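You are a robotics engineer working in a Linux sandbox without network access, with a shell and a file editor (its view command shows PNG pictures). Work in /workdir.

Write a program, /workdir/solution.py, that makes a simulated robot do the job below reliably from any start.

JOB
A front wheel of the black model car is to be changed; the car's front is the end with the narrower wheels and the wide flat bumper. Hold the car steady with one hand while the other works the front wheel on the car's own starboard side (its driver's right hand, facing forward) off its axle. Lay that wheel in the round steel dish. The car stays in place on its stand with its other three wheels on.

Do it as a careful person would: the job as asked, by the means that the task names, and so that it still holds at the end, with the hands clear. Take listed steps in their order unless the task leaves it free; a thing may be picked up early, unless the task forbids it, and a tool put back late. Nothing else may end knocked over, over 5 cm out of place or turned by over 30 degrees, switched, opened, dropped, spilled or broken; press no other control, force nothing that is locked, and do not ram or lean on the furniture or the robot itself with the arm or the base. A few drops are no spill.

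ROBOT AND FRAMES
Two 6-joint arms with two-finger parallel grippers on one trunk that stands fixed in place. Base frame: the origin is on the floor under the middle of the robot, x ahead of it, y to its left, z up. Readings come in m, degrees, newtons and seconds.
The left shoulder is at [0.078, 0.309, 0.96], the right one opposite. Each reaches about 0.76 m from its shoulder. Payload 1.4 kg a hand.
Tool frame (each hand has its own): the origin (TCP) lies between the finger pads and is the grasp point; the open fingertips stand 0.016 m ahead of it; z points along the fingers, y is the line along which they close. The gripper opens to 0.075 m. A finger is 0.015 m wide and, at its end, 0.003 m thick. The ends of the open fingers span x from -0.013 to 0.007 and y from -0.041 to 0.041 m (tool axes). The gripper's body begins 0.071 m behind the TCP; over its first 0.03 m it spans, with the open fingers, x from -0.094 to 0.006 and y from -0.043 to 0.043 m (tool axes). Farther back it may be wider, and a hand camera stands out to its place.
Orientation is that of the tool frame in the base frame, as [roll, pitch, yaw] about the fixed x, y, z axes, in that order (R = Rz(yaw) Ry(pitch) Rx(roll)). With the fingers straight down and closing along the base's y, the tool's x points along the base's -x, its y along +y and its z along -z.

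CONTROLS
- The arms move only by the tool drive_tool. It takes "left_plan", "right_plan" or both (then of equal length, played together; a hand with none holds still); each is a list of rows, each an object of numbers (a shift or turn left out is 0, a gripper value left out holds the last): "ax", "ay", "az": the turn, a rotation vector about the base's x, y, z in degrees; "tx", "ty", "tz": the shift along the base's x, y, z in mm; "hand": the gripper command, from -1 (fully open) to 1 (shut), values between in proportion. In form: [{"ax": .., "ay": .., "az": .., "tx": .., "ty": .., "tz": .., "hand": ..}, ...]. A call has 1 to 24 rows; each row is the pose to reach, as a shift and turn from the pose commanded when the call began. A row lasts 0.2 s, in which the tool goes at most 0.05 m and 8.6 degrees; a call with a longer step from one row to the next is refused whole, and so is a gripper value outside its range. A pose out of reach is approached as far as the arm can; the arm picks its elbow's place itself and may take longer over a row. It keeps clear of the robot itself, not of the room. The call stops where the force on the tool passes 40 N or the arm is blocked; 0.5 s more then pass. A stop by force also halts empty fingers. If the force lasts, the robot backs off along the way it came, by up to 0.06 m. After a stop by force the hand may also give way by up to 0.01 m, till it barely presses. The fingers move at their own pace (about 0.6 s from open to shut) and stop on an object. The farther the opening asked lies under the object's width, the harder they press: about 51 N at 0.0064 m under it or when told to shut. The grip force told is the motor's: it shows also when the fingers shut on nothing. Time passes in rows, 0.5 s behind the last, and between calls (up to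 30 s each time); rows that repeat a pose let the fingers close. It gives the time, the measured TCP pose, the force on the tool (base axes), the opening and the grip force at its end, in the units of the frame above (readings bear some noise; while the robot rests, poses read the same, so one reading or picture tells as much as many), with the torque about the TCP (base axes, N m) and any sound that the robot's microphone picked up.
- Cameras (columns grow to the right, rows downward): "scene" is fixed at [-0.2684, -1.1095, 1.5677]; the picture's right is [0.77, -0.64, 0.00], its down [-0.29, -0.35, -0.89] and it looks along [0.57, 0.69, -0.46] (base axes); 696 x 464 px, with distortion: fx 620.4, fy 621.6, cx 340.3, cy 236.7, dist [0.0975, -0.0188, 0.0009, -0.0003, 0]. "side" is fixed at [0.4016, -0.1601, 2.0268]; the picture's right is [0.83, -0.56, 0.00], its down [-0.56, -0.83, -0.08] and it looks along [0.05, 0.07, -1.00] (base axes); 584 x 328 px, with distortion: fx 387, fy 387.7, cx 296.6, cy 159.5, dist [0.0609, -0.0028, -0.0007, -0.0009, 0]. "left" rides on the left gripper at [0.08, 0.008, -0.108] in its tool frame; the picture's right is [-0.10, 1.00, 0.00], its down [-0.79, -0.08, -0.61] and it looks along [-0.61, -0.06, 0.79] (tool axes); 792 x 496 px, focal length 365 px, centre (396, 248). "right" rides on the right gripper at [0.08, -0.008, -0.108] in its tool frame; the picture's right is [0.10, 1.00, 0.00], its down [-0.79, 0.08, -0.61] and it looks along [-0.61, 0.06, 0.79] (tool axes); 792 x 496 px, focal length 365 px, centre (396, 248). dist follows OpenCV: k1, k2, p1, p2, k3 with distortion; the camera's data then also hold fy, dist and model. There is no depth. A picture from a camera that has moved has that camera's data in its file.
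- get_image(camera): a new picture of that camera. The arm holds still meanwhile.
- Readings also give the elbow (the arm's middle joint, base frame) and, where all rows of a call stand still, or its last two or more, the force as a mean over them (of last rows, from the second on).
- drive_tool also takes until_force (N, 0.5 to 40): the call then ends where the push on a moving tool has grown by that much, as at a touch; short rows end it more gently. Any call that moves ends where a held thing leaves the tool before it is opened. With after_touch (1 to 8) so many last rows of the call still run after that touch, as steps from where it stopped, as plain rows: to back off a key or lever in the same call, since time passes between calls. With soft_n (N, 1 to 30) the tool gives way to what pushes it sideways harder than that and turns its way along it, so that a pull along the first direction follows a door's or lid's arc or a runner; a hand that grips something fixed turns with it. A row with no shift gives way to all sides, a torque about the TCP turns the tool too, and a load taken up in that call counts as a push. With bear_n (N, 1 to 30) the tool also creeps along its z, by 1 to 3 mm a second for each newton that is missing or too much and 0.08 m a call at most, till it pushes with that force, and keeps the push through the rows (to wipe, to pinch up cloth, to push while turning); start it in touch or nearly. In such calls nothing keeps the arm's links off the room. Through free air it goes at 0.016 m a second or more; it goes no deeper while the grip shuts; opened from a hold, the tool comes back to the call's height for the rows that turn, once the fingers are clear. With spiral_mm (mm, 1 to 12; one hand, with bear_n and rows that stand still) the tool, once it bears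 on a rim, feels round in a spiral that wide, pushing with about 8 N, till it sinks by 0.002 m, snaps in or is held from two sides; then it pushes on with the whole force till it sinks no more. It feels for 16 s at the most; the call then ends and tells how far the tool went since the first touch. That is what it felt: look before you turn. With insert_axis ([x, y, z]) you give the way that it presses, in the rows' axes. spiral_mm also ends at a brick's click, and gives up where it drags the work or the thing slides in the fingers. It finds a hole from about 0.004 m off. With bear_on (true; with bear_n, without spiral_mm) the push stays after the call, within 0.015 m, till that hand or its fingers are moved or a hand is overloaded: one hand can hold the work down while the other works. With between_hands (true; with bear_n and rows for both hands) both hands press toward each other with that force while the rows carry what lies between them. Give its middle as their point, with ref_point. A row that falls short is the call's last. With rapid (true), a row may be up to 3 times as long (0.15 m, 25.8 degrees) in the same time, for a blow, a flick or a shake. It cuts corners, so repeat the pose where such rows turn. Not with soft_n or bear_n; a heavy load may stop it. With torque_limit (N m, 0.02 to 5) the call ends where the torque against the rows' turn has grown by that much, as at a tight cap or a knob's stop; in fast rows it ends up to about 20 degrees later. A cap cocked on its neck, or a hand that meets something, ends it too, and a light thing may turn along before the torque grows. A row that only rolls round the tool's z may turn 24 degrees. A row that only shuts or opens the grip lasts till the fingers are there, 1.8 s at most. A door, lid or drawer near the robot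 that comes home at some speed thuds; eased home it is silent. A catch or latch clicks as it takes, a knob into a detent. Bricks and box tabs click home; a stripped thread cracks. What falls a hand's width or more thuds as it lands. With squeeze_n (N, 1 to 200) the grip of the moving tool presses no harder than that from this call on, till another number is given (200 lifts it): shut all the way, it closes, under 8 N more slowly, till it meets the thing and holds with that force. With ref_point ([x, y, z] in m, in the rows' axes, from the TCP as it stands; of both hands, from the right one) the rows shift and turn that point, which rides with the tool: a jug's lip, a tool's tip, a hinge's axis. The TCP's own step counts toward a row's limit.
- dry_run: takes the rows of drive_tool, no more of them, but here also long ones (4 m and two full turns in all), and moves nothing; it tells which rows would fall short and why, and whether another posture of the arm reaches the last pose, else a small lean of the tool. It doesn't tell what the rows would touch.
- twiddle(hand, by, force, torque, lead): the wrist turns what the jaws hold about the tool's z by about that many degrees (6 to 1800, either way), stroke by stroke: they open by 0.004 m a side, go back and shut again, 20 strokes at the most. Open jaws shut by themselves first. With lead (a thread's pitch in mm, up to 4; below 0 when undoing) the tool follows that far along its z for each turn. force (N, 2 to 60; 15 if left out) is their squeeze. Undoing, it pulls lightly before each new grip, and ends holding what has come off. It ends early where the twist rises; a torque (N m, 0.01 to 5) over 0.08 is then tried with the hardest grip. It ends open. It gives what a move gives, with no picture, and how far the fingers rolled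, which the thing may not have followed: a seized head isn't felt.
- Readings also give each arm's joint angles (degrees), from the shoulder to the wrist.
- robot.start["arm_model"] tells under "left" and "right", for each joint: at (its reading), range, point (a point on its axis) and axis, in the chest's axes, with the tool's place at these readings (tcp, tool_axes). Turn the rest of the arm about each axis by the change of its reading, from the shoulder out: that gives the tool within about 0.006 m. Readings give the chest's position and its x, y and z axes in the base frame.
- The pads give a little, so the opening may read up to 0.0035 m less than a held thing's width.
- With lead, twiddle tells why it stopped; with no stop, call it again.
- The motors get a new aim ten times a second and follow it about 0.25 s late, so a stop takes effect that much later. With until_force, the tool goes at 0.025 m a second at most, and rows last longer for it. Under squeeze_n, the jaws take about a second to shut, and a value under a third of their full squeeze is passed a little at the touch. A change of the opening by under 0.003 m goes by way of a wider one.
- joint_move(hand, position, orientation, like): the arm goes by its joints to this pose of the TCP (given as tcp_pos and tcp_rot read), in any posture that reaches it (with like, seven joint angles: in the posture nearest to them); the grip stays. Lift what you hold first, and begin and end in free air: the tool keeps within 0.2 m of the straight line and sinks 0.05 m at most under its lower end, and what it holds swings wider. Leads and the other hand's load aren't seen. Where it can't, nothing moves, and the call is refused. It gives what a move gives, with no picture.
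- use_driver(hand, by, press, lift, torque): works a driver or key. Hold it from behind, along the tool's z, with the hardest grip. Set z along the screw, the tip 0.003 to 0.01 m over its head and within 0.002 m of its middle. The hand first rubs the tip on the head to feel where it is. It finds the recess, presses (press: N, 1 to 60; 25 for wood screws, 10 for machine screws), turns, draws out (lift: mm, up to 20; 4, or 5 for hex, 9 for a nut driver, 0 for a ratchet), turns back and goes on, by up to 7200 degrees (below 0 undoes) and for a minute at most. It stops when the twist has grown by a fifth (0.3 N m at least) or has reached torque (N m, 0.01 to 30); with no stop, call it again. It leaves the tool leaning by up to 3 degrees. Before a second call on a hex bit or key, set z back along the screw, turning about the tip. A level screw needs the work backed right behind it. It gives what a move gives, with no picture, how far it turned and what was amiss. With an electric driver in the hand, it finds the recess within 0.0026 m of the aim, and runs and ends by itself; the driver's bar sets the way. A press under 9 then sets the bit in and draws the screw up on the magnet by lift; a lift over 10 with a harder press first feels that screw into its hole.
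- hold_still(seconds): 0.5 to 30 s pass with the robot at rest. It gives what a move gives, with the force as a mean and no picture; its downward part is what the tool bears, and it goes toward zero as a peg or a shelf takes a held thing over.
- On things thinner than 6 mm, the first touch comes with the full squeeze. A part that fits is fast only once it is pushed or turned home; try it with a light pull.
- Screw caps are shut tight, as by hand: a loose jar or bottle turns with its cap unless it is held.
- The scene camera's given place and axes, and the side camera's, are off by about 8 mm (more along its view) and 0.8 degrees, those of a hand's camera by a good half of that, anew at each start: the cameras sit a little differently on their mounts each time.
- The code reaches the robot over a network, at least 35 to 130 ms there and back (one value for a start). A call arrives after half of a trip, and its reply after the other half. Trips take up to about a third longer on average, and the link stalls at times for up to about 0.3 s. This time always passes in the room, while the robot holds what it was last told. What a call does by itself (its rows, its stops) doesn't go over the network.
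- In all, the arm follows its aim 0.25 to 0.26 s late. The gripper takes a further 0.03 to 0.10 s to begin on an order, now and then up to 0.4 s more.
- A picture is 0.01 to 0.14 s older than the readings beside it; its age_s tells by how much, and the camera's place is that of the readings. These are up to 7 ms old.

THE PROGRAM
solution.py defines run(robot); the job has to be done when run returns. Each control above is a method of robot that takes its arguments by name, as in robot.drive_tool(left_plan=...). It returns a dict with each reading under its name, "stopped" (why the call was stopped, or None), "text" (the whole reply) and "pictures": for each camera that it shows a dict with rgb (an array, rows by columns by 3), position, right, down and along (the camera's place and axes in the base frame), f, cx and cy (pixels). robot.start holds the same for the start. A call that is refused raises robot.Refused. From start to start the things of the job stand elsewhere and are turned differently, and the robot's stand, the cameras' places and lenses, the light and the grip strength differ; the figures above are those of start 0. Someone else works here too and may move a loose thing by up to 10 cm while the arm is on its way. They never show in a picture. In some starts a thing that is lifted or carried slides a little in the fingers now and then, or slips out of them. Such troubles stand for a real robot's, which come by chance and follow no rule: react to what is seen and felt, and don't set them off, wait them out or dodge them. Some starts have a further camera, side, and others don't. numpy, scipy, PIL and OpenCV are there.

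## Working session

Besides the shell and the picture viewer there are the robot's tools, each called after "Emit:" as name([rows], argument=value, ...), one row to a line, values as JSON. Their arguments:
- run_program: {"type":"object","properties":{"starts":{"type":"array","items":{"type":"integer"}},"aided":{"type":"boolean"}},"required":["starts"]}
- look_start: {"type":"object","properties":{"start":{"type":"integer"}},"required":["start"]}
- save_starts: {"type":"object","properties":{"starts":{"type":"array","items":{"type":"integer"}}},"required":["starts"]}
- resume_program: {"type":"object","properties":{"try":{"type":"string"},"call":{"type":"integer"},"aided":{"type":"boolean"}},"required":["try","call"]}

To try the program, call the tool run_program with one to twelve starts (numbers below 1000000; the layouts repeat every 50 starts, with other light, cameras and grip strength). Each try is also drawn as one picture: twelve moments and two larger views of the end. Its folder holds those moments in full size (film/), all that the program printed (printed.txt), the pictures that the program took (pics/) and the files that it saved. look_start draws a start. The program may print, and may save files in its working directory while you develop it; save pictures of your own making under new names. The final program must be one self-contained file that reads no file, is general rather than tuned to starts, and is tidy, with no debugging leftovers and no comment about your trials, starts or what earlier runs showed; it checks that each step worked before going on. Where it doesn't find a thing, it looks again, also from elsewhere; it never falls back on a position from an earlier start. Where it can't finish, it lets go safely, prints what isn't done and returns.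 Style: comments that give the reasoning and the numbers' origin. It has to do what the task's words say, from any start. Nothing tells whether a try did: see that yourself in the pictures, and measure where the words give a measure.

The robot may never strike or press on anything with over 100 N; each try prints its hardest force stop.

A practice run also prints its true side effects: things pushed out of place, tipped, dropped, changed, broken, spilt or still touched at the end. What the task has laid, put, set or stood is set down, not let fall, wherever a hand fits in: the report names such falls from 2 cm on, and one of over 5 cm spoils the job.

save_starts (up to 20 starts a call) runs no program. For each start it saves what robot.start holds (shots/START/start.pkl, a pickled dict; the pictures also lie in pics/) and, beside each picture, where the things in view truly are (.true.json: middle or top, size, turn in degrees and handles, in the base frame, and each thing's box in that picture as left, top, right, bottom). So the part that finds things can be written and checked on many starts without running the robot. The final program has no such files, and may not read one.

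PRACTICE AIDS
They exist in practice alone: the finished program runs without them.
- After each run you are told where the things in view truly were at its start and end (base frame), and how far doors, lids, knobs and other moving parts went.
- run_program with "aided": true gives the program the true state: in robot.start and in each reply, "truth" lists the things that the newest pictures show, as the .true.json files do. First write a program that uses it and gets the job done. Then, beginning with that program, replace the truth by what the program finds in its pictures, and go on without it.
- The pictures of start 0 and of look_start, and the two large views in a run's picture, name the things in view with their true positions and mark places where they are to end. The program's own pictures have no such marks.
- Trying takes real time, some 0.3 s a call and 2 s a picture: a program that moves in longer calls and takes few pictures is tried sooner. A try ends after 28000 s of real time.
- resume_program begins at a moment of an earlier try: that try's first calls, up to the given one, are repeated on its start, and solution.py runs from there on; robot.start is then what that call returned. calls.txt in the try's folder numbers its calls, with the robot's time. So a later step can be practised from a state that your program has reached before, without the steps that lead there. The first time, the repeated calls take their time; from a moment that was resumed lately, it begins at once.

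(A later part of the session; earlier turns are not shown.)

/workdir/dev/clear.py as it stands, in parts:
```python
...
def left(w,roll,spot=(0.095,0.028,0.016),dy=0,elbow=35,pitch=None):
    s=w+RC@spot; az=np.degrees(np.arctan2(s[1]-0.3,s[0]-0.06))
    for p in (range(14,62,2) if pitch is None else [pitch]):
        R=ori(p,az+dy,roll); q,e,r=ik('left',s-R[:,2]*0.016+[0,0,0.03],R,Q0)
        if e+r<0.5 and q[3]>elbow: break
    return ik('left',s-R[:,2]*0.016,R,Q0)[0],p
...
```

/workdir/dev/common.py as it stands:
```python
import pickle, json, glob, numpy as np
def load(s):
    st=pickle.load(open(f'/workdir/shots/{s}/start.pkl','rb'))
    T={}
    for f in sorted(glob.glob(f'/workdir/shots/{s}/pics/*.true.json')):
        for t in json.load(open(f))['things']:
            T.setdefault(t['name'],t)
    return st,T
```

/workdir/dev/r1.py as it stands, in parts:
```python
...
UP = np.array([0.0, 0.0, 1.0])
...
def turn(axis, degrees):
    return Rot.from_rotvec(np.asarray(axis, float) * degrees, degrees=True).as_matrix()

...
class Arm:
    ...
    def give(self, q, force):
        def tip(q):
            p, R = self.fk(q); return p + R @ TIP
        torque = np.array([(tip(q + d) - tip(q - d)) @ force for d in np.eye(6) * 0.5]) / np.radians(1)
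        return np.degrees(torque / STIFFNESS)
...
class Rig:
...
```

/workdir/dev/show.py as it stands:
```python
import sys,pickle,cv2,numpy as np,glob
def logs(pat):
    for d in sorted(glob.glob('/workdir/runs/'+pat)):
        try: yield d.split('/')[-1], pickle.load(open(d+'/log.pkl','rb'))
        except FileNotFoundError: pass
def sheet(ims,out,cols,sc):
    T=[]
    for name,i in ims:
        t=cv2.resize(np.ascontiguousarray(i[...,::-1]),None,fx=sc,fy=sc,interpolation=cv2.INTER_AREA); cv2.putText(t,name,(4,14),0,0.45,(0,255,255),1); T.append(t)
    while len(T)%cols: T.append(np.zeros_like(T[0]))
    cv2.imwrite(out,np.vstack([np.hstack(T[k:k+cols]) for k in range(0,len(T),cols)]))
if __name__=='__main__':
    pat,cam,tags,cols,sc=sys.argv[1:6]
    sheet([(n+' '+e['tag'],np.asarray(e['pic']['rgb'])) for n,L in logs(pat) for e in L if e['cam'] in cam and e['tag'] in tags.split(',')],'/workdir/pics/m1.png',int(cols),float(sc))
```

Emit:
run_program(starts=[41,47,15,0,7,6,17,1], aided=true)

```text
start 41: the program ran to its end; ended at 77 s after 70 calls; force stops 0; side effects: wheel front right is still touched; picture: runs/016_start41/film.png
truly, at the start (base frame, m): model car middle [0.634, 0.019, 0.936], turned -90.0 degrees; right front axle middle [0.522, -0.098, 0.896], turned to -0.0 degrees (shut 0.0, open 360.0); steel parts dish middle [0.655, -0.466, 0.871], turned 108.0 degrees; front wheel middle [0.528, -0.097, 0.896], turned -86.0 degrees; right steering knuckle middle [0.534, -0.097, 0.896], turned to 0.0 degrees (shut -14.0, open 14.0); pliers middle [0.546, -0.227, 0.857], turned -153.0 degrees; body clip middle [0.581, -0.146, 0.914], turned -65.0 degrees; red battery lead middle [0.544, -0.021, 0.908]; right rear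 axle middle [0.508, 0.194, 0.901], turned to -0.0 degrees (shut 0.0, open 360.0); rear wheel middle [0.512, 0.194, 0.901], turned -86.0 degrees; black battery lead middle [0.55, -0.021, 0.909]; right body post middle [0.585, -0.145, 0.909], turned to -0.0 degrees (shut -90.0, open 90.0); pliers handle middle [0.539, -0.258, 0.858], turned to 0.0 degrees (shut 0.0, open 32.0); right front battery strap middle [0.549, -0.01, 0.895], turned -90.0 degrees; right battery plug middle [0.544, 0.01, 0.907], turned 3.0 degrees; right rear battery strap middle [0.543, 0.083, 0.896], turned -90.0 degrees
truly, at the end (base frame, m): model car middle [0.627, 0.016, 0.936], turned -93.0 degrees; right front axle middle [0.508, -0.095, 0.896], turned to -0.3 degrees (shut 0.0, open 360.0); steel parts dish middle [0.63, -0.448, 0.871], turned 110.0 degrees; front wheel middle [0.312, -0.404, 1.101], turned -76.0 degrees; right rear axle middle [0.512, 0.197, 0.901], turned to -0.3 degrees (shut 0.0, open 360.0); rear wheel middle [0.515, 0.197, 0.901], turned -90.0 degrees; right rear battery strap middle [0.539, 0.084, 0.896], turned -93.0 degrees; pack A connector middle [0.536, 0.036, 0.907], turned to -0.0 degrees (shut 0.0, open 40.0); right battery plug middle [0.536, 0.012, 0.907], turned 0.0 degrees; pinion gear middle [0.572, 0.118, 0.91], turned to -1.9 degrees (shut 0.0, open 360.0); battery pack middle [0.532, 0.05, 0.9], turned -90.0 degrees; spur gear middle [0.568, 0.152, 0.906], turned to 0.7 degrees (shut 0.0, open 360.0); red battery lead middle [0.535, -0.019, 0.908]; black battery lead middle [0.541, -0.02, 0.909]; right front battery strap middle [0.54, -0.009, 0.895], turned -93.0 degrees; cooling fan middle [0.615, 0.033, 0.916], turned to 0.0 degrees (shut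 0.0, open 360.0)
truly, parts that move: right front axle turns from 0 (shut) to 360 (open) degrees: -0 at the start, -0.3 to -0 on the way, -0.3 at the end; right steering knuckle turns from -14 (shut) to 14 (open) degrees: 0 at the start, 0 to 5.1 on the way, 4.8 at the end; right rear axle turns from 0 (shut) to 360 (open) degrees: -0 at the start, -0.3 to -0 on the way, -0.3 at the end; right body post turns from -90 (shut) to 90 (open) degrees: -0 at the start, -0 to -0 on the way, -0 at the end; pliers handle turns from 0 (shut) to 32 (open) degrees: 0 at the start, 0 to 0 on the way, 0 at the end; spur gear turns from 0 (shut) to 360 (open) degrees: 0 at the start, 0 to 0.7 on the way, 0.7 at the end; pinion gear turns from 0 (shut) to 360 (open) degrees: -0 at the start, -1.9 to -0 on the way, -1.9 at the end; pack A connector turns from 0 (shut) to 40 (open) degrees: -0 at the start, -0 to -0 on the way, -0 at the end
!! 34.5 ['row 1 (row 1: the arm would meet the other arm; short by 0.005 m and 0.0 degrees)'] None None
!! 35.3 ['row 1 (row 1: the arm would meet the other arm; short by 0.005 m and 0.0 degrees)'] None None
!! 36.1 ['row 1 (row 1: the arm would meet the other arm; short by 0.006 m and 0.0 degrees)'] None None
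!! 37.4 ['row 2 (row 2: the arm would meet the other arm; short by 0.007 m and 1.0 degrees)'] None None
L [ 37.  60.  42.  33.  90. -62.] [ 3. -1. -8.] 15 [-1.6  0.4  6.8] face [ 4. -0. -4.] 0.3
!! 46.2 [] None pop
[(2, 6), (5, 10), (5, 7), (6, 9), (5, 8), (6, 8), (6, 8), (9, 14), (2, 3)] car [-7. -3.  0.] -93.0
over [ 6.  7. 28.] 0.0686
over [ -2.  -1. -18.] 0.0686
down 3 [0.658, -0.475, 0.896] 30
end [0.312, -0.404, 1.101] 41 [0.63, -0.448, 0.871]

start 47: the program ran to its end; ended at 71 s after 64 calls; force stops 0; side effects: none; picture: runs/016_start47/film.png
truly, at the start (base frame, m): model car middle [0.634, 0.069, 0.936], turned -90.0 degrees; right front axle middle [0.522, -0.048, 0.896], turned to -0.0 degrees (shut 0.0, open 360.0); steel parts dish middle [0.679, -0.482, 0.871], turned -85.0 degrees; front wheel middle [0.528, -0.047, 0.896], turned -86.0 degrees; pliers middle [0.546, -0.177, 0.857], turned -153.0 degrees; right steering knuckle middle [0.534, -0.047, 0.896], turned to 0.0 degrees (shut -14.0, open 14.0); pliers handle middle [0.539, -0.208, 0.858], turned to 0.0 degrees (shut 0.0, open 32.0); body clip middle [0.581, -0.096, 0.914], turned -65.0 degrees; right body post middle [0.585, -0.095, 0.909], turned to -0.0 degrees (shut -90.0, open 90.0); red battery lead middle [0.544, 0.029, 0.908]; black battery lead middle [0.55, 0.029, 0.909]; right front battery strap middle [0.549, 0.04, 0.895], turned -90.0 degrees; right battery plug middle [0.544, 0.06, 0.907], turned 3.0 degrees; rear wheel middle [0.512, 0.244, 0.901], turned -86.0 degrees; pack A connector middle [0.543, 0.084, 0.907], turned to -0.0 degrees (shut 0.0, open 40.0); battery pack middle [0.538, 0.098, 0.9], turned -87.0 degrees
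truly, at the end (base frame, m): model car middle [0.635, 0.069, 0.936], turned -90.0 degrees; right front axle middle [0.524, -0.048, 0.896], turned to 0.2 degrees (shut 0.0, open 360.0); steel parts dish middle [0.68, -0.48, 0.871], turned -81.0 degrees; pack A connector middle [0.544, 0.084, 0.907], turned to -0.0 degrees (shut 0.0, open 40.0); right rear battery strap middle [0.543, 0.132, 0.896], turned -90.0 degrees; right rear axle middle [0.508, 0.243, 0.901], turned to 0.2 degrees (shut 0.0, open 360.0); rear wheel middle [0.512, 0.243, 0.901], turned -86.0 degrees; right battery plug middle [0.545, 0.059, 0.907], turned 4.0 degrees; battery pack middle [0.539, 0.097, 0.9], turned -86.0 degrees; red battery lead middle [0.545, 0.028, 0.908]; black battery lead middle [0.551, 0.028, 0.909]; right front battery strap middle [0.55, 0.039, 0.895], turned -90.0 degrees; pinion gear middle [0.574, 0.167, 0.91], turned to 1.0 degrees (shut 0.0, open 360.0); spur gear middle [0.568, 0.201, 0.906], turned to -0.4 degrees (shut 0.0, open 360.0); right steering knuckle middle [0.535, -0.048, 0.896], turned to 0.9 degrees (shut -14.0, open 14.0); cooling fan middle [0.623, 0.085, 0.916], turned to 0.0 degrees (shut 0.0, open 360.0)
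truly, parts that move: right front axle turns from 0 (shut) to 360 (open) degrees: -0 at the start, -0.1 to 0.3 on the way, 0.2 at the end; right steering knuckle turns from -14 (shut) to 14 (open) degrees: 0 at the start, 0 to 0.9 on the way, 0.9 at the end; pliers handle turns from 0 (shut) to 32 (open) degrees: 0 at the start, 0 to 0 on the way, 0 at the end; right body post turns from -90 (shut) to 90 (open) degrees: -0 at the start, -0 to -0 on the way, 0 at the end; pack A connector turns from 0 (shut) to 40 (open) degrees: -0 at the start, -0 to -0 on the way, -0 at the end; pinion gear turns from 0 (shut) to 360 (open) degrees: -0 at the start, -0 to 1 on the way, 1 at the end; spur gear turns from 0 (shut) to 360 (open) degrees: 0 at the start, -0.4 to 0 on the way, -0.4 at the end; right rear axle turns from 0 (shut) to 360 (open) degrees: -0 at the start, -0 to 0.2 on the way, 0.2 at the end
!! 37.4 ['row 4 (row 4: the arm would meet the other arm; short by 0.012 m and 1.0 degrees)'] None None
L [ 33.  57.  42.  40.  91. -62.] [ 4. -4.  1.] 15 [-7.6  2.1 11.3] face [-5.  3.  2.] 0.15
!! 42.0 [] None pop
[(2, 3), (5, 7), (8, 9), (4, 4)] car [1. 0. 0.] -90.0
over [ 1.  5. 13.] 0.0689
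down 3 [0.694, -0.481, 0.9] 38
end [0.671, -0.477, 0.9] 41 [0.68, -0.48, 0.871]

start 15: the program ran to its end; ended at 71 s after 65 calls; force stops 0; side effects: none; picture: runs/016_start15/film.png
truly, at the start (base frame, m): model car middle [0.634, 0.119, 0.936], turned -90.0 degrees; right front axle middle [0.522, 0.002, 0.896], turned to -0.0 degrees (shut 0.0, open 360.0); steel parts dish middle [0.633, -0.382, 0.871], turned -142.0 degrees; pliers middle [0.546, -0.127, 0.857], turned -153.0 degrees; front wheel middle [0.528, 0.003, 0.896], turned -86.0 degrees; right steering knuckle middle [0.534, 0.003, 0.896], turned to 0.0 degrees (shut -14.0, open 14.0); pliers handle middle [0.539, -0.158, 0.858], turned to 0.0 degrees (shut 0.0, open 32.0); right rear axle middle [0.508, 0.294, 0.901], turned to -0.0 degrees (shut 0.0, open 360.0); rear wheel middle [0.512, 0.294, 0.901], turned -86.0 degrees; body clip middle [0.581, -0.046, 0.914], turned -65.0 degrees; right body post middle [0.585, -0.045, 0.909], turned to -0.0 degrees (shut -90.0, open 90.0); red battery lead middle [0.544, 0.079, 0.908]; black battery lead middle [0.55, 0.079, 0.909]; right front battery strap middle [0.549, 0.09, 0.895], turned -90.0 degrees; right battery plug middle [0.544, 0.11, 0.907], turned 3.0 degrees; pack A connector middle [0.543, 0.134, 0.907], turned to -0.0 degrees (shut 0.0, open 40.0)
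truly, at the end (base frame, m): model car middle [0.643, 0.115, 0.936], turned -82.0 degrees; right front axle middle [0.549, -0.019, 0.896], turned to 0.7 degrees (shut 0.0, open 360.0); steel parts dish middle [0.633, -0.382, 0.871], turned -141.0 degrees; pack A connector middle [0.55, 0.117, 0.907], turned to -0.0 degrees (shut 0.0, open 40.0); right rear axle middle [0.494, 0.27, 0.901], turned to 0.7 degrees (shut 0.0, open 360.0); right rear battery strap middle [0.543, 0.165, 0.896], turned -82.0 degrees; rear wheel middle [0.497, 0.271, 0.901], turned -78.0 degrees; right battery plug middle [0.555, 0.093, 0.907], turned 12.0 degrees; battery pack middle [0.544, 0.13, 0.9], turned -78.0 degrees; red battery lead middle [0.56, 0.062, 0.907]; black battery lead middle [0.566, 0.063, 0.909]; right front battery strap middle [0.562, 0.074, 0.895], turned -82.0 degrees; pinion gear middle [0.569, 0.204, 0.91], turned to 3.8 degrees (shut 0.0, open 360.0); spur gear middle [0.558, 0.236, 0.906], turned to -1.3 degrees (shut 0.0, open 360.0); right steering knuckle middle [0.56, -0.014, 0.896], turned to 13.7 degrees (shut -14.0, open 14.0); cooling fan middle [0.628, 0.129, 0.916], turned to 0.0 degrees (shut 0.0, open 360.0)
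truly, parts that move: right front axle turns from 0 (shut) to 360 (open) degrees: -0 at the start, -3.5 to 9.9 on the way, 0.7 at the end; right steering knuckle turns from -14 (shut) to 14 (open) degrees: 0 at the start, -14 to 13.7 on the way, 13.7 at the end; pliers handle turns from 0 (shut) to 32 (open) degrees: 0 at the start, 0 to 0 on the way, 0 at the end; right rear axle turns from 0 (shut) to 360 (open) degrees: -0 at the start, -0 to 0.7 on the way, 0.7 at the end; right body post turns from -90 (shut) to 90 (open) degrees: -0 at the start, -0 to -0 on the way, 0 at the end; pack A connector turns from 0 (shut) to 40 (open) degrees: -0 at the start, -0 to -0 on the way, -0 at the end; pinion gear turns from 0 (shut) to 360 (open) degrees: -0 at the start, -0 to 3.8 on the way, 3.8 at the end; spur gear turns from 0 (shut) to 360 (open) degrees: 0 at the start, -1.3 to 0 on the way, -1.3 at the end
L [ 30.  55.  44.  46.  91. -60.] [ 3. -2.  1.] 15 [-3.1 -1.4 15.5] face [ 37. -18. -24.] 0.28
!! 43.1 [] None pop
[(3, 3), (6, 8), (5, 3)] car [ 9. -4.  0.] -82.0
over [-2.  4. 10.] 0.0683
down 2 [0.63, -0.367, 0.892] 20
end [0.621, -0.367, 0.881] 0 [0.633, -0.382, 0.871]

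start 0: the program ran to its end; ended at 68 s after 62 calls; force stops 0; side effects: none; picture: runs/016_start0/film.png
truly, at the start (base frame, m): model car middle [0.584, 0.019, 0.936], turned -90.0 degrees; right front axle middle [0.472, -0.097, 0.896], turned to -0.0 degrees (shut 0.0, open 360.0); steel parts dish middle [0.536, -0.542, 0.871], turned 64.0 degrees; front wheel middle [0.478, -0.097, 0.896], turned -86.0 degrees; body clip middle [0.531, -0.146, 0.914], turned -65.0 degrees; red battery lead middle [0.494, -0.021, 0.908]; pliers middle [0.496, -0.227, 0.857], turned -153.0 degrees; right body post middle [0.535, -0.145, 0.909], turned to -0.0 degrees (shut -90.0, open 90.0); right front battery strap middle [0.499, -0.01, 0.895], turned -90.0 degrees; right battery plug middle [0.494, 0.01, 0.907], turned 3.0 degrees; pliers handle middle [0.489, -0.258, 0.858], turned to 0.0 degrees (shut 0.0, open 32.0); pack A connector middle [0.493, 0.034, 0.907], turned to -0.0 degrees (shut 0.0, open 40.0); battery pack middle [0.488, 0.048, 0.9], turned -87.0 degrees; right rear battery strap middle [0.493, 0.083, 0.896], turned -90.0 degrees; rear wheel middle [0.462, 0.194, 0.901], turned -86.0 degrees; left body post middle [0.626, -0.141, 0.909], turned to -0.0 degrees (shut -90.0, open 90.0)
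truly, at the end (base frame, m): model car middle [0.586, 0.019, 0.936], turned -90.0 degrees; right front axle middle [0.474, -0.099, 0.896], turned to 0.1 degrees (shut 0.0, open 360.0); steel parts dish middle [0.536, -0.542, 0.871], turned 64.0 degrees; right rear axle middle [0.459, 0.192, 0.901], turned to 0.1 degrees (shut 0.0, open 360.0); rear wheel middle [0.462, 0.192, 0.901], turned -86.0 degrees; right rear battery strap middle [0.494, 0.081, 0.896], turned -90.0 degrees; pack A connector middle [0.494, 0.033, 0.907], turned to -0.0 degrees (shut 0.0, open 40.0); spur gear middle [0.518, 0.15, 0.906], turned to -0.2 degrees (shut 0.0, open 360.0); pinion gear middle [0.524, 0.117, 0.91], turned to 0.5 degrees (shut 0.0, open 360.0); right battery plug middle [0.496, 0.008, 0.907], turned 4.0 degrees; battery pack middle [0.489, 0.047, 0.9], turned -86.0 degrees; red battery lead middle [0.496, -0.022, 0.907]; right front battery strap middle [0.5, -0.011, 0.895], turned -90.0 degrees; black battery lead middle [0.502, -0.022, 0.909]; cooling fan middle [0.573, 0.035, 0.916], turned to 0.0 degrees (shut 0.0, open 360.0); pliers handle middle [0.489, -0.258, 0.858], turned to 0.0 degrees (shut 0.0, open 32.0)
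truly, parts that move: right front axle turns from 0 (shut) to 360 (open) degrees: -0 at the start, -0 to 0.1 on the way, 0.1 at the end; right body post turns from -90 (shut) to 90 (open) degrees: -0 at the start, -0 to -0 on the way, 0 at the end; pliers handle turns from 0 (shut) to 32 (open) degrees: 0 at the start, 0 to 0 on the way, 0 at the end; pack A connector turns from 0 (shut) to 40 (open) degrees: -0 at the start, -0 to -0 on the way, -0 at the end; left body post turns from -90 (shut) to 90 (open) degrees: -0 at the start, -0 to -0 on the way, 0 at the end; spur gear turns from 0 (shut) to 360 (open) degrees: 0 at the start, -0.2 to 0 on the way, -0.2 at the end; pinion gear turns from 0 (shut) to 360 (open) degrees: -0 at the start, -0 to 0.5 on the way, 0.5 at the end; right steering knuckle turns from -14 (shut) to 14 (open) degrees: 0 at the start, -0.3 to 0 on the way, -0.3 at the end
L [ 40.  56.  44.  44.  91. -61.] [ 2. -4.  2.] 15 [-12.9   6.5  13.9] face [-1.  2.  3.] 0.27
!! 38.9 [] None pop
[(3, 1), (5, 4), (8, 7), (5, 4)] car [1. 0. 0.] -90.0
over [ 3.  7. 11.] 0.0688
down 4 [0.536, -0.54, 0.887] 9
end [0.535, -0.54, 0.881] 0 [0.536, -0.542, 0.871]

start 7: the program ran to its end; ended at 75 s after 69 calls; force stops 0; side effects: none; picture: runs/016_start7/film.png
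truly, at the start (base frame, m): model car middle [0.534, 0.069, 0.936], turned -90.0 degrees; steel parts dish middle [0.532, -0.392, 0.871], turned 169.0 degrees; front wheel middle [0.428, -0.047, 0.896], turned -86.0 degrees; pliers middle [0.446, -0.177, 0.857], turned -153.0 degrees; body clip middle [0.481, -0.096, 0.914], turned -65.0 degrees; pliers handle middle [0.439, -0.208, 0.858], turned to 0.0 degrees (shut 0.0, open 32.0); right body post middle [0.485, -0.095, 0.909], turned to -0.0 degrees (shut -90.0, open 90.0); red battery lead middle [0.444, 0.029, 0.908]; black battery lead middle [0.45, 0.029, 0.909]; right front battery strap middle [0.449, 0.04, 0.895], turned -90.0 degrees; right battery plug middle [0.444, 0.06, 0.907], turned 3.0 degrees; rear wheel middle [0.412, 0.244, 0.901], turned -86.0 degrees; pack A connector middle [0.443, 0.084, 0.907], turned to -0.0 degrees (shut 0.0, open 40.0); body clip middle [0.574, -0.087, 0.914], turned -144.0 degrees; left body post middle [0.576, -0.091, 0.909], turned to -0.0 degrees (shut -90.0, open 90.0); battery pack middle [0.438, 0.098, 0.9], turned -87.0 degrees
truly, at the end (base frame, m): model car middle [0.536, 0.069, 0.936], turned -89.0 degrees; right front axle middle [0.425, -0.049, 0.896], turned to -0.6 degrees (shut 0.0, open 360.0); steel parts dish middle [0.531, -0.392, 0.871], turned 169.0 degrees; pack A connector middle [0.444, 0.083, 0.907], turned to -0.0 degrees (shut 0.0, open 40.0); right rear battery strap middle [0.444, 0.131, 0.896], turned -89.0 degrees; right battery plug middle [0.446, 0.059, 0.907], turned 4.0 degrees; pinion gear middle [0.474, 0.167, 0.91], turned to -3.3 degrees (shut 0.0, open 360.0); rear wheel middle [0.412, 0.243, 0.901], turned -86.0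 degrees; battery pack middle [0.439, 0.097, 0.9], turned -86.0 degrees; red battery lead middle [0.446, 0.028, 0.908]; black battery lead middle [0.452, 0.028, 0.909]; spur gear middle [0.468, 0.2, 0.906], turned to 1.1 degrees (shut 0.0, open 360.0); right front battery strap middle [0.451, 0.039, 0.895], turned -89.0 degrees; cooling fan middle [0.523, 0.085, 0.916], turned to 0.0 degrees (shut 0.0, open 360.0); right steering knuckle middle [0.436, -0.048, 0.896], turned to 0.5 degrees (shut -14.0, open 14.0); front wheel middle [0.506, -0.384, 0.881], turned 0.0 degrees
truly, parts that move: pliers handle turns from 0 (shut) to 32 (open) degrees: 0 at the start, 0 to 0 on the way, 0 at the end; right body post turns from -90 (shut) to 90 (open) degrees: -0 at the start, -0 to -0 on the way, 0 at the end; pack A connector turns from 0 (shut) to 40 (open) degrees: -0 at the start, -0 to -0 on the way, -0 at the end; left body post turns from -90 (shut) to 90 (open) degrees: -0 at the start, -0 to -0 on the way, 0 at the end; pinion gear turns from 0 (shut) to 360 (open) degrees: -0 at the start, -3.3 to -0 on the way, -3.3 at the end; spur gear turns from 0 (shut) to 360 (open) degrees: 0 at the start, 0 to 1.1 on the way, 1.1 at the end; right front axle turns from 0 (shut) to 360 (open) degrees: -0 at the start, -0.6 to -0 on the way, -0.6 at the end; right steering knuckle turns from -14 (shut) to 14 (open) degrees: 0 at the start, 0 to 0.5 on the way, 0.5 at the end
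L [ 39.  49.  49.  57.  92. -58.] [ 2. -3.  3.] 15 [-6.1 -0.5 18.4] face [-21.   7.  18.] 0.1
!! 39.8 [] None pop
[(2, 3), (5, 6), (7, 8), (4, 4)] car [2. 0. 0.] -90.0
over [20.  3.  9.] 0.0688
over [10. -1. -7.] 0.0688
over [-5. -1. -3.] 0.0688
!! 58.8 ['row 4 (row 4: joint 4 at its end (1 is at the shoulder); short by 0.009 m and 2.0 degrees)'] None None
down 7 [0.506, -0.385, 0.885] 7
end [0.506, -0.384, 0.881] 0 [0.531, -0.392, 0.871]

start 6: the program ran to its end; ended at 70 s after 65 calls; force stops 0; side effects: none; picture: runs/016_start6/film.png
truly, at the start (base frame, m): model car middle [0.534, 0.019, 0.936], turned -90.0 degrees; right front axle middle [0.422, -0.097, 0.896], turned to -0.0 degrees (shut 0.0, open 360.0); steel parts dish middle [0.529, -0.547, 0.871], turned 26.0 degrees; front wheel middle [0.428, -0.097, 0.896], turned -86.0 degrees; body clip middle [0.481, -0.146, 0.914], turned -65.0 degrees; right body post middle [0.485, -0.145, 0.909], turned to -0.0 degrees (shut -90.0, open 90.0); red battery lead middle [0.444, -0.021, 0.908]; pliers middle [0.446, -0.227, 0.857], turned -153.0 degrees; right front battery strap middle [0.449, -0.01, 0.895], turned -90.0 degrees; pliers handle middle [0.439, -0.258, 0.858], turned to 0.0 degrees (shut 0.0, open 32.0); pack A connector middle [0.443, 0.034, 0.907], turned to -0.0 degrees (shut 0.0, open 40.0); battery pack middle [0.438, 0.048, 0.9], turned -87.0 degrees; right rear battery strap middle [0.443, 0.083, 0.896], turned -90.0 degrees; left body post middle [0.576, -0.141, 0.909], turned to -0.0 degrees (shut -90.0, open 90.0); rear wheel middle [0.412, 0.194, 0.901], turned -86.0 degrees; car stand middle [0.522, 0.018, 0.863], turned -90.0 degrees
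truly, at the end (base frame, m): model car middle [0.536, 0.019, 0.936], turned -89.0 degrees; right front axle middle [0.425, -0.099, 0.896], turned to 0.2 degrees (shut 0.0, open 360.0); steel parts dish middle [0.529, -0.547, 0.871], turned 26.0 degrees; rear wheel middle [0.412, 0.192, 0.901], turned -86.0 degrees; right rear battery strap middle [0.444, 0.081, 0.896], turned -89.0 degrees; pinion gear middle [0.474, 0.117, 0.91], turned to 1.2 degrees (shut 0.0, open 360.0); spur gear middle [0.468, 0.15, 0.906], turned to -0.4 degrees (shut 0.0, open 360.0); pack A connector middle [0.444, 0.033, 0.907], turned to -0.0 degrees (shut 0.0, open 40.0); right battery plug middle [0.446, 0.008, 0.907], turned 4.0 degrees; battery pack middle [0.439, 0.047, 0.9], turned -86.0 degrees; red battery lead middle [0.446, -0.023, 0.908]; right front battery strap middle [0.451, -0.012, 0.895], turned -89.0 degrees; black battery lead middle [0.452, -0.023, 0.909]; cooling fan middle [0.523, 0.035, 0.916], turned to 0.0 degrees (shut 0.0, open 360.0); car power switch middle [0.492, -0.014, 0.915], slid to 0.0 (shut 0.0, open 0.004); pliers handle middle [0.439, -0.258, 0.858], turned to 0.0 degrees (shut 0.0, open 32.0)
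truly, parts that move: right front axle turns from 0 (shut) to 360 (open) degrees: -0 at the start, -0 to 0.4 on the way, 0.2 at the end; right body post turns from -90 (shut) to 90 (open) degrees: -0 at the start, -0 to -0 on the way, 0 at the end; pliers handle turns from 0 (shut) to 32 (open) degrees: 0 at the start, 0 to 0 on the way, 0 at the end; pack A connector turns from 0 (shut) to 40 (open) degrees: -0 at the start, -0 to -0 on the way, -0 at the end; left body post turns from -90 (shut) to 90 (open) degrees: -0 at the start, -0 to -0 on the way, 0 at the end; spur gear turns from 0 (shut) to 360 (open) degrees: 0 at the start, -0.4 to 0 on the way, -0.4 at the end; pinion gear turns from 0 (shut) to 360 (open) degrees: -0 at the start, -0 to 1.2 on the way, 1.2 at the end; cooling fan turns from 0 (shut) to 360 (open) degrees: 0 at the start, 0 to 0 on the way, 0 at the end
L [ 43.  54.  42.  56.  92. -59.] [-0. -1.  4.] 15 [-5.4 -1.  19.8] face [ 1.  1. -1.] 0.23
!! 40.4 [] None pop
[(2, 3), (5, 5), (8, 10), (11, 14), (1, 4)] car [2. 0. 0.] -90.0
over [2. 6. 8.] 0.0689
down 4 [0.533, -0.542, 0.886] 9
end [0.532, -0.543, 0.881] 0 [0.529, -0.547, 0.871]

start 17: the program ran to its end; ended at 48 s after 50 calls; force stops 0; side effects: car is still touched; picture: runs/016_start17/film.png
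truly, at the start (base frame, m): model car middle [0.584, 0.069, 0.936], turned -90.0 degrees; steel parts dish middle [0.688, -0.385, 0.871], turned -72.0 degrees; front wheel middle [0.478, -0.047, 0.896], turned -86.0 degrees; pliers middle [0.496, -0.177, 0.857], turned -153.0 degrees; pliers handle middle [0.489, -0.208, 0.858], turned to 0.0 degrees (shut 0.0, open 32.0); body clip middle [0.531, -0.096, 0.914], turned -65.0 degrees; right body post middle [0.535, -0.095, 0.909], turned to -0.0 degrees (shut -90.0, open 90.0); red battery lead middle [0.494, 0.029, 0.908]; black battery lead middle [0.5, 0.029, 0.909]; right front battery strap middle [0.499, 0.04, 0.895], turned -90.0 degrees; right battery plug middle [0.494, 0.06, 0.907], turned 3.0 degrees; rear wheel middle [0.462, 0.244, 0.901], turned -86.0 degrees; pack A connector middle [0.493, 0.084, 0.907], turned to -0.0 degrees (shut 0.0, open 40.0); battery pack middle [0.488, 0.098, 0.9], turned -87.0 degrees; body clip middle [0.624, -0.087, 0.914], turned -144.0 degrees; left body post middle [0.626, -0.091, 0.909], turned to -0.0 degrees (shut -90.0, open 90.0)
truly, at the end (base frame, m): model car middle [0.611, 0.084, 0.936], turned -78.0 degrees; right front axle middle [0.525, -0.051, 0.896], turned to 18.7 degrees (shut 0.0, open 360.0); steel parts dish middle [0.688, -0.385, 0.871], turned -72.0 degrees; car power switch middle [0.574, 0.043, 0.915], slid to 0.0 (shut 0.0, open 0.004); front wheel middle [0.531, -0.05, 0.896], turned -84.0 degrees; black battery lead middle [0.537, 0.028, 0.909]; right steering knuckle middle [0.536, -0.05, 0.896], turned to -9.2 degrees (shut -14.0, open 14.0); red battery lead middle [0.531, 0.026, 0.907]; right front battery strap middle [0.533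, 0.038, 0.895], turned -78.0 degrees; right battery plug middle [0.525, 0.057, 0.907], turned 15.0 degrees; cooling fan middle [0.596, 0.098, 0.916], turned to 0.0 degrees (shut 0.0, open 360.0); car stand middle [0.594, 0.077, 0.863], turned -79.0 degrees; body clip middle [0.682, -0.06, 0.914], turned -133.0 degrees; pack A connector middle [0.519, 0.08, 0.907], turned to -0.0 degrees (shut 0.0, open 40.0); battery pack middle [0.511, 0.093, 0.9], turned -75.0 degrees; left body post middle [0.685, -0.064, 0.909], turned to 0.0 degrees (shut -90.0, open 90.0)
truly, parts that move: pliers handle turns from 0 (shut) to 32 (open) degrees: 0 at the start, 0 to 0 on the way, 0 at the end; right body post turns from -90 (shut) to 90 (open) degrees: -0 at the start, -0 to -0 on the way, 0 at the end; pack A connector turns from 0 (shut) to 40 (open) degrees: -0 at the start, -0 to -0 on the way, -0 at the end; left body post turns from -90 (shut) to 90 (open) degrees: -0 at the start, -0 to -0 on the way, 0 at the end; pinion gear turns from 0 (shut) to 360 (open) degrees: -0 at the start, -0 to -0 on the way, -0 at the end; spur gear turns from 0 (shut) to 360 (open) degrees: 0 at the start, 0 to 0 on the way, 0 at the end; right front axle turns from 0 (shut) to 360 (open) degrees: -0 at the start, -0 to 18.7 on the way, 18.7 at the end; right steering knuckle turns from -14 (shut) to 14 (open) degrees: 0 at the start, -14 to 0 on the way, -9.2 at the end
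L [ 36.  54.  44.  51.  92. -59.] [ 2. -2.  6.] 15 [-10.5   6.   13.5] face [23.  4. -6.] -0.48
STUCK [(3, 0), (6, -2), (8, 2), (8, 2), (8, 1), (8, 2), (8, 3), (8, 3), (8, 2), (8, 3)]

start 1: the program ran to its end; ended at 69 s after 61 calls; force stops 0; side effects: none; picture: runs/016_start1/film.png
truly, at the start (base frame, m): model car middle [0.584, 0.119, 0.936], turned -90.0 degrees; right front axle middle [0.472, 0.003, 0.896], turned to -0.0 degrees (shut 0.0, open 360.0); steel parts dish middle [0.559, -0.386, 0.871], turned -175.0 degrees; pack A connector middle [0.493, 0.134, 0.907], turned to -0.0 degrees (shut 0.0, open 40.0); right rear battery strap middle [0.493, 0.183, 0.896], turned -90.0 degrees; right battery plug middle [0.494, 0.11, 0.907], turned 3.0 degrees; battery pack middle [0.488, 0.148, 0.9], turned -87.0 degrees; red battery lead middle [0.494, 0.079, 0.908]; rear wheel middle [0.462, 0.294, 0.901], turned -86.0 degrees; front wheel middle [0.478, 0.003, 0.896], turned -86.0 degrees; right front battery strap middle [0.499, 0.09, 0.895], turned -90.0 degrees; black battery lead middle [0.5, 0.079, 0.909]; right steering knuckle middle [0.484, 0.003, 0.896], turned to 0.0 degrees (shut -14.0, open 14.0); pliers middle [0.496, -0.127, 0.857], turned -153.0 degrees; pinion gear middle [0.523, 0.218, 0.91], turned to -0.0 degrees (shut 0.0, open 360.0); spur gear middle [0.518, 0.251, 0.906], turned to 0.0 degrees (shut 0.0, open 360.0)
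truly, at the end (base frame, m): model car middle [0.588, 0.118, 0.936], turned -88.0 degrees; right front axle middle [0.48, -0.002, 0.896], turned to -0.5 degrees (shut 0.0, open 360.0); steel parts dish middle [0.559, -0.386, 0.871], turned -175.0 degrees; pack A connector middle [0.496, 0.13, 0.907], turned to -0.0 degrees (shut 0.0, open 40.0); right battery plug middle [0.498, 0.106, 0.907], turned 5.0 degrees; red battery lead middle [0.499, 0.075, 0.907]; black battery lead middle [0.505, 0.075, 0.909]; right rear battery strap middle [0.495, 0.179, 0.896], turned -88.0 degrees; right front battery strap middle [0.503, 0.086, 0.895], turned -88.0 degrees; battery pack middle [0.491, 0.144, 0.9], turned -85.0 degrees; right steering knuckle middle [0.491, -0.001, 0.896], turned to -1.3 degrees (shut -14.0, open 14.0); pinion gear middle [0.524, 0.215, 0.91], turned to -2.9 degrees (shut 0.0, open 360.0); right rear axle middle [0.457, 0.289, 0.901], turned to -0.5 degrees (shut 0.0, open 360.0); rear wheel middle [0.46, 0.289, 0.901], turned -85.0 degrees; spur gear middle [0.517, 0.248, 0.906], turned to 1.0 degrees (shut 0.0, open 360.0); cooling fan middle [0.575, 0.134, 0.916], turned to 0.0 degrees (shut 0.0, open 360.0)
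truly, parts that move: right front axle turns from 0 (shut) to 360 (open) degrees: -0 at the start, -0.5 to 0.4 on the way, -0.5 at the end; pack A connector turns from 0 (shut) to 40 (open) degrees: -0 at the start, -0 to -0 on the way, -0 at the end; right steering knuckle turns from -14 (shut) to 14 (open) degrees: 0 at the start, -1.5 to 0 on the way, -1.3 at the end; pinion gear turns from 0 (shut) to 360 (open) degrees: -0 at the start, -2.9 to -0 on the way, -2.9 at the end; spur gear turns from 0 (shut) to 360 (open) degrees: 0 at the start, 0 to 1 on the way, 1 at the end; pliers handle turns from 0 (shut) to 32 (open) degrees: 0 at the start, 0 to 0 on the way, 0 at the end; right body post turns from -90 (shut) to 90 (open) degrees: -0 at the start, -0 to -0 on the way, 0 at the end; car power switch slides from 0 (shut) to 4 (open) mm: 0 at the start, 0 to 0 on the way, 0 at the end
L [ 32.  54.  43.  59.  92. -59.] [-0.  2. -6.] 15 [-6.3  1.3 15.5] face [-5.  3.  6.] 0.2
!! 38.4 [] None pop
[(2, 1), (5, 4), (8, 8), (11, 10), (7, 5)] car [ 4. -1.  0.] -88.0
over [ 5.  6. 10.] 0.0686
down 4 [0.562, -0.376, 0.883] 2
end [0.563, -0.377, 0.881] 0 [0.559, -0.386, 0.871]
```

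```bash
cd /workdir; python - <<'E'
import sys; sys.path.insert(0,'dev')
from show import *
ims=[]
for n,L in logs('016_*'):
    if n[9:] not in ('15','17','7','47'): continue
    for e in L:
        if e['tag'] in('wheel0','wheel1','wheel'):
            ims.append((n[9:]+e['tag'],(255*(np.asarray(e['pic']['rgb'])[40:360,240:560]/255.)**0.55).astype(np.uint8)))
sheet(ims,'pics/m1.png',5,1)
exec(open('/workdir/dev/r1.py').read())
from common import load
class Rb: pass
rb=Rb(); rb.start,T=load(41); g=Rig(rb)
print(g.left.give(np.array([37,60,42,33,90,-62.]),turn(UP,3.6)@[0.5,-0.15,-1]))
E
cat runs/016_start41/printed.txt | cut -c1-200 | head
```

```text
[-0.08784582  0.44448604  0.23559745  0.4188351  -0.0110341   0.05712187]
!! 34.5 ['row 1 (row 1: the arm would meet the other arm; short by 0.005 m and 0.0 degrees)'] None None
!! 35.3 ['row 1 (row 1: the arm would meet the other arm; short by 0.005 m and 0.0 degrees)'] None None
!! 36.1 ['row 1 (row 1: the arm would meet the other arm; short by 0.006 m and 0.0 degrees)'] None None
!! 37.4 ['row 2 (row 2: the arm would meet the other arm; short by 0.007 m and 1.0 degrees)'] None None
L [ 37.  60.  42.  33.  90. -62.] [ 3. -1. -8.] 15 [-1.6  0.4  6.8] face [ 4. -0. -4.] 0.3
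!! 46.2 [] None pop
[(2, 6), (5, 10), (5, 7), (6, 9), (5, 8), (6, 8), (6, 8), (9, 14), (2, 3)] car [-7. -3.  0.] -93.0
over [ 6.  7. 28.] 0.0686
over [ -2.  -1. -18.] 0.0686
down 3 [0.658, -0.475, 0.896] 30
```

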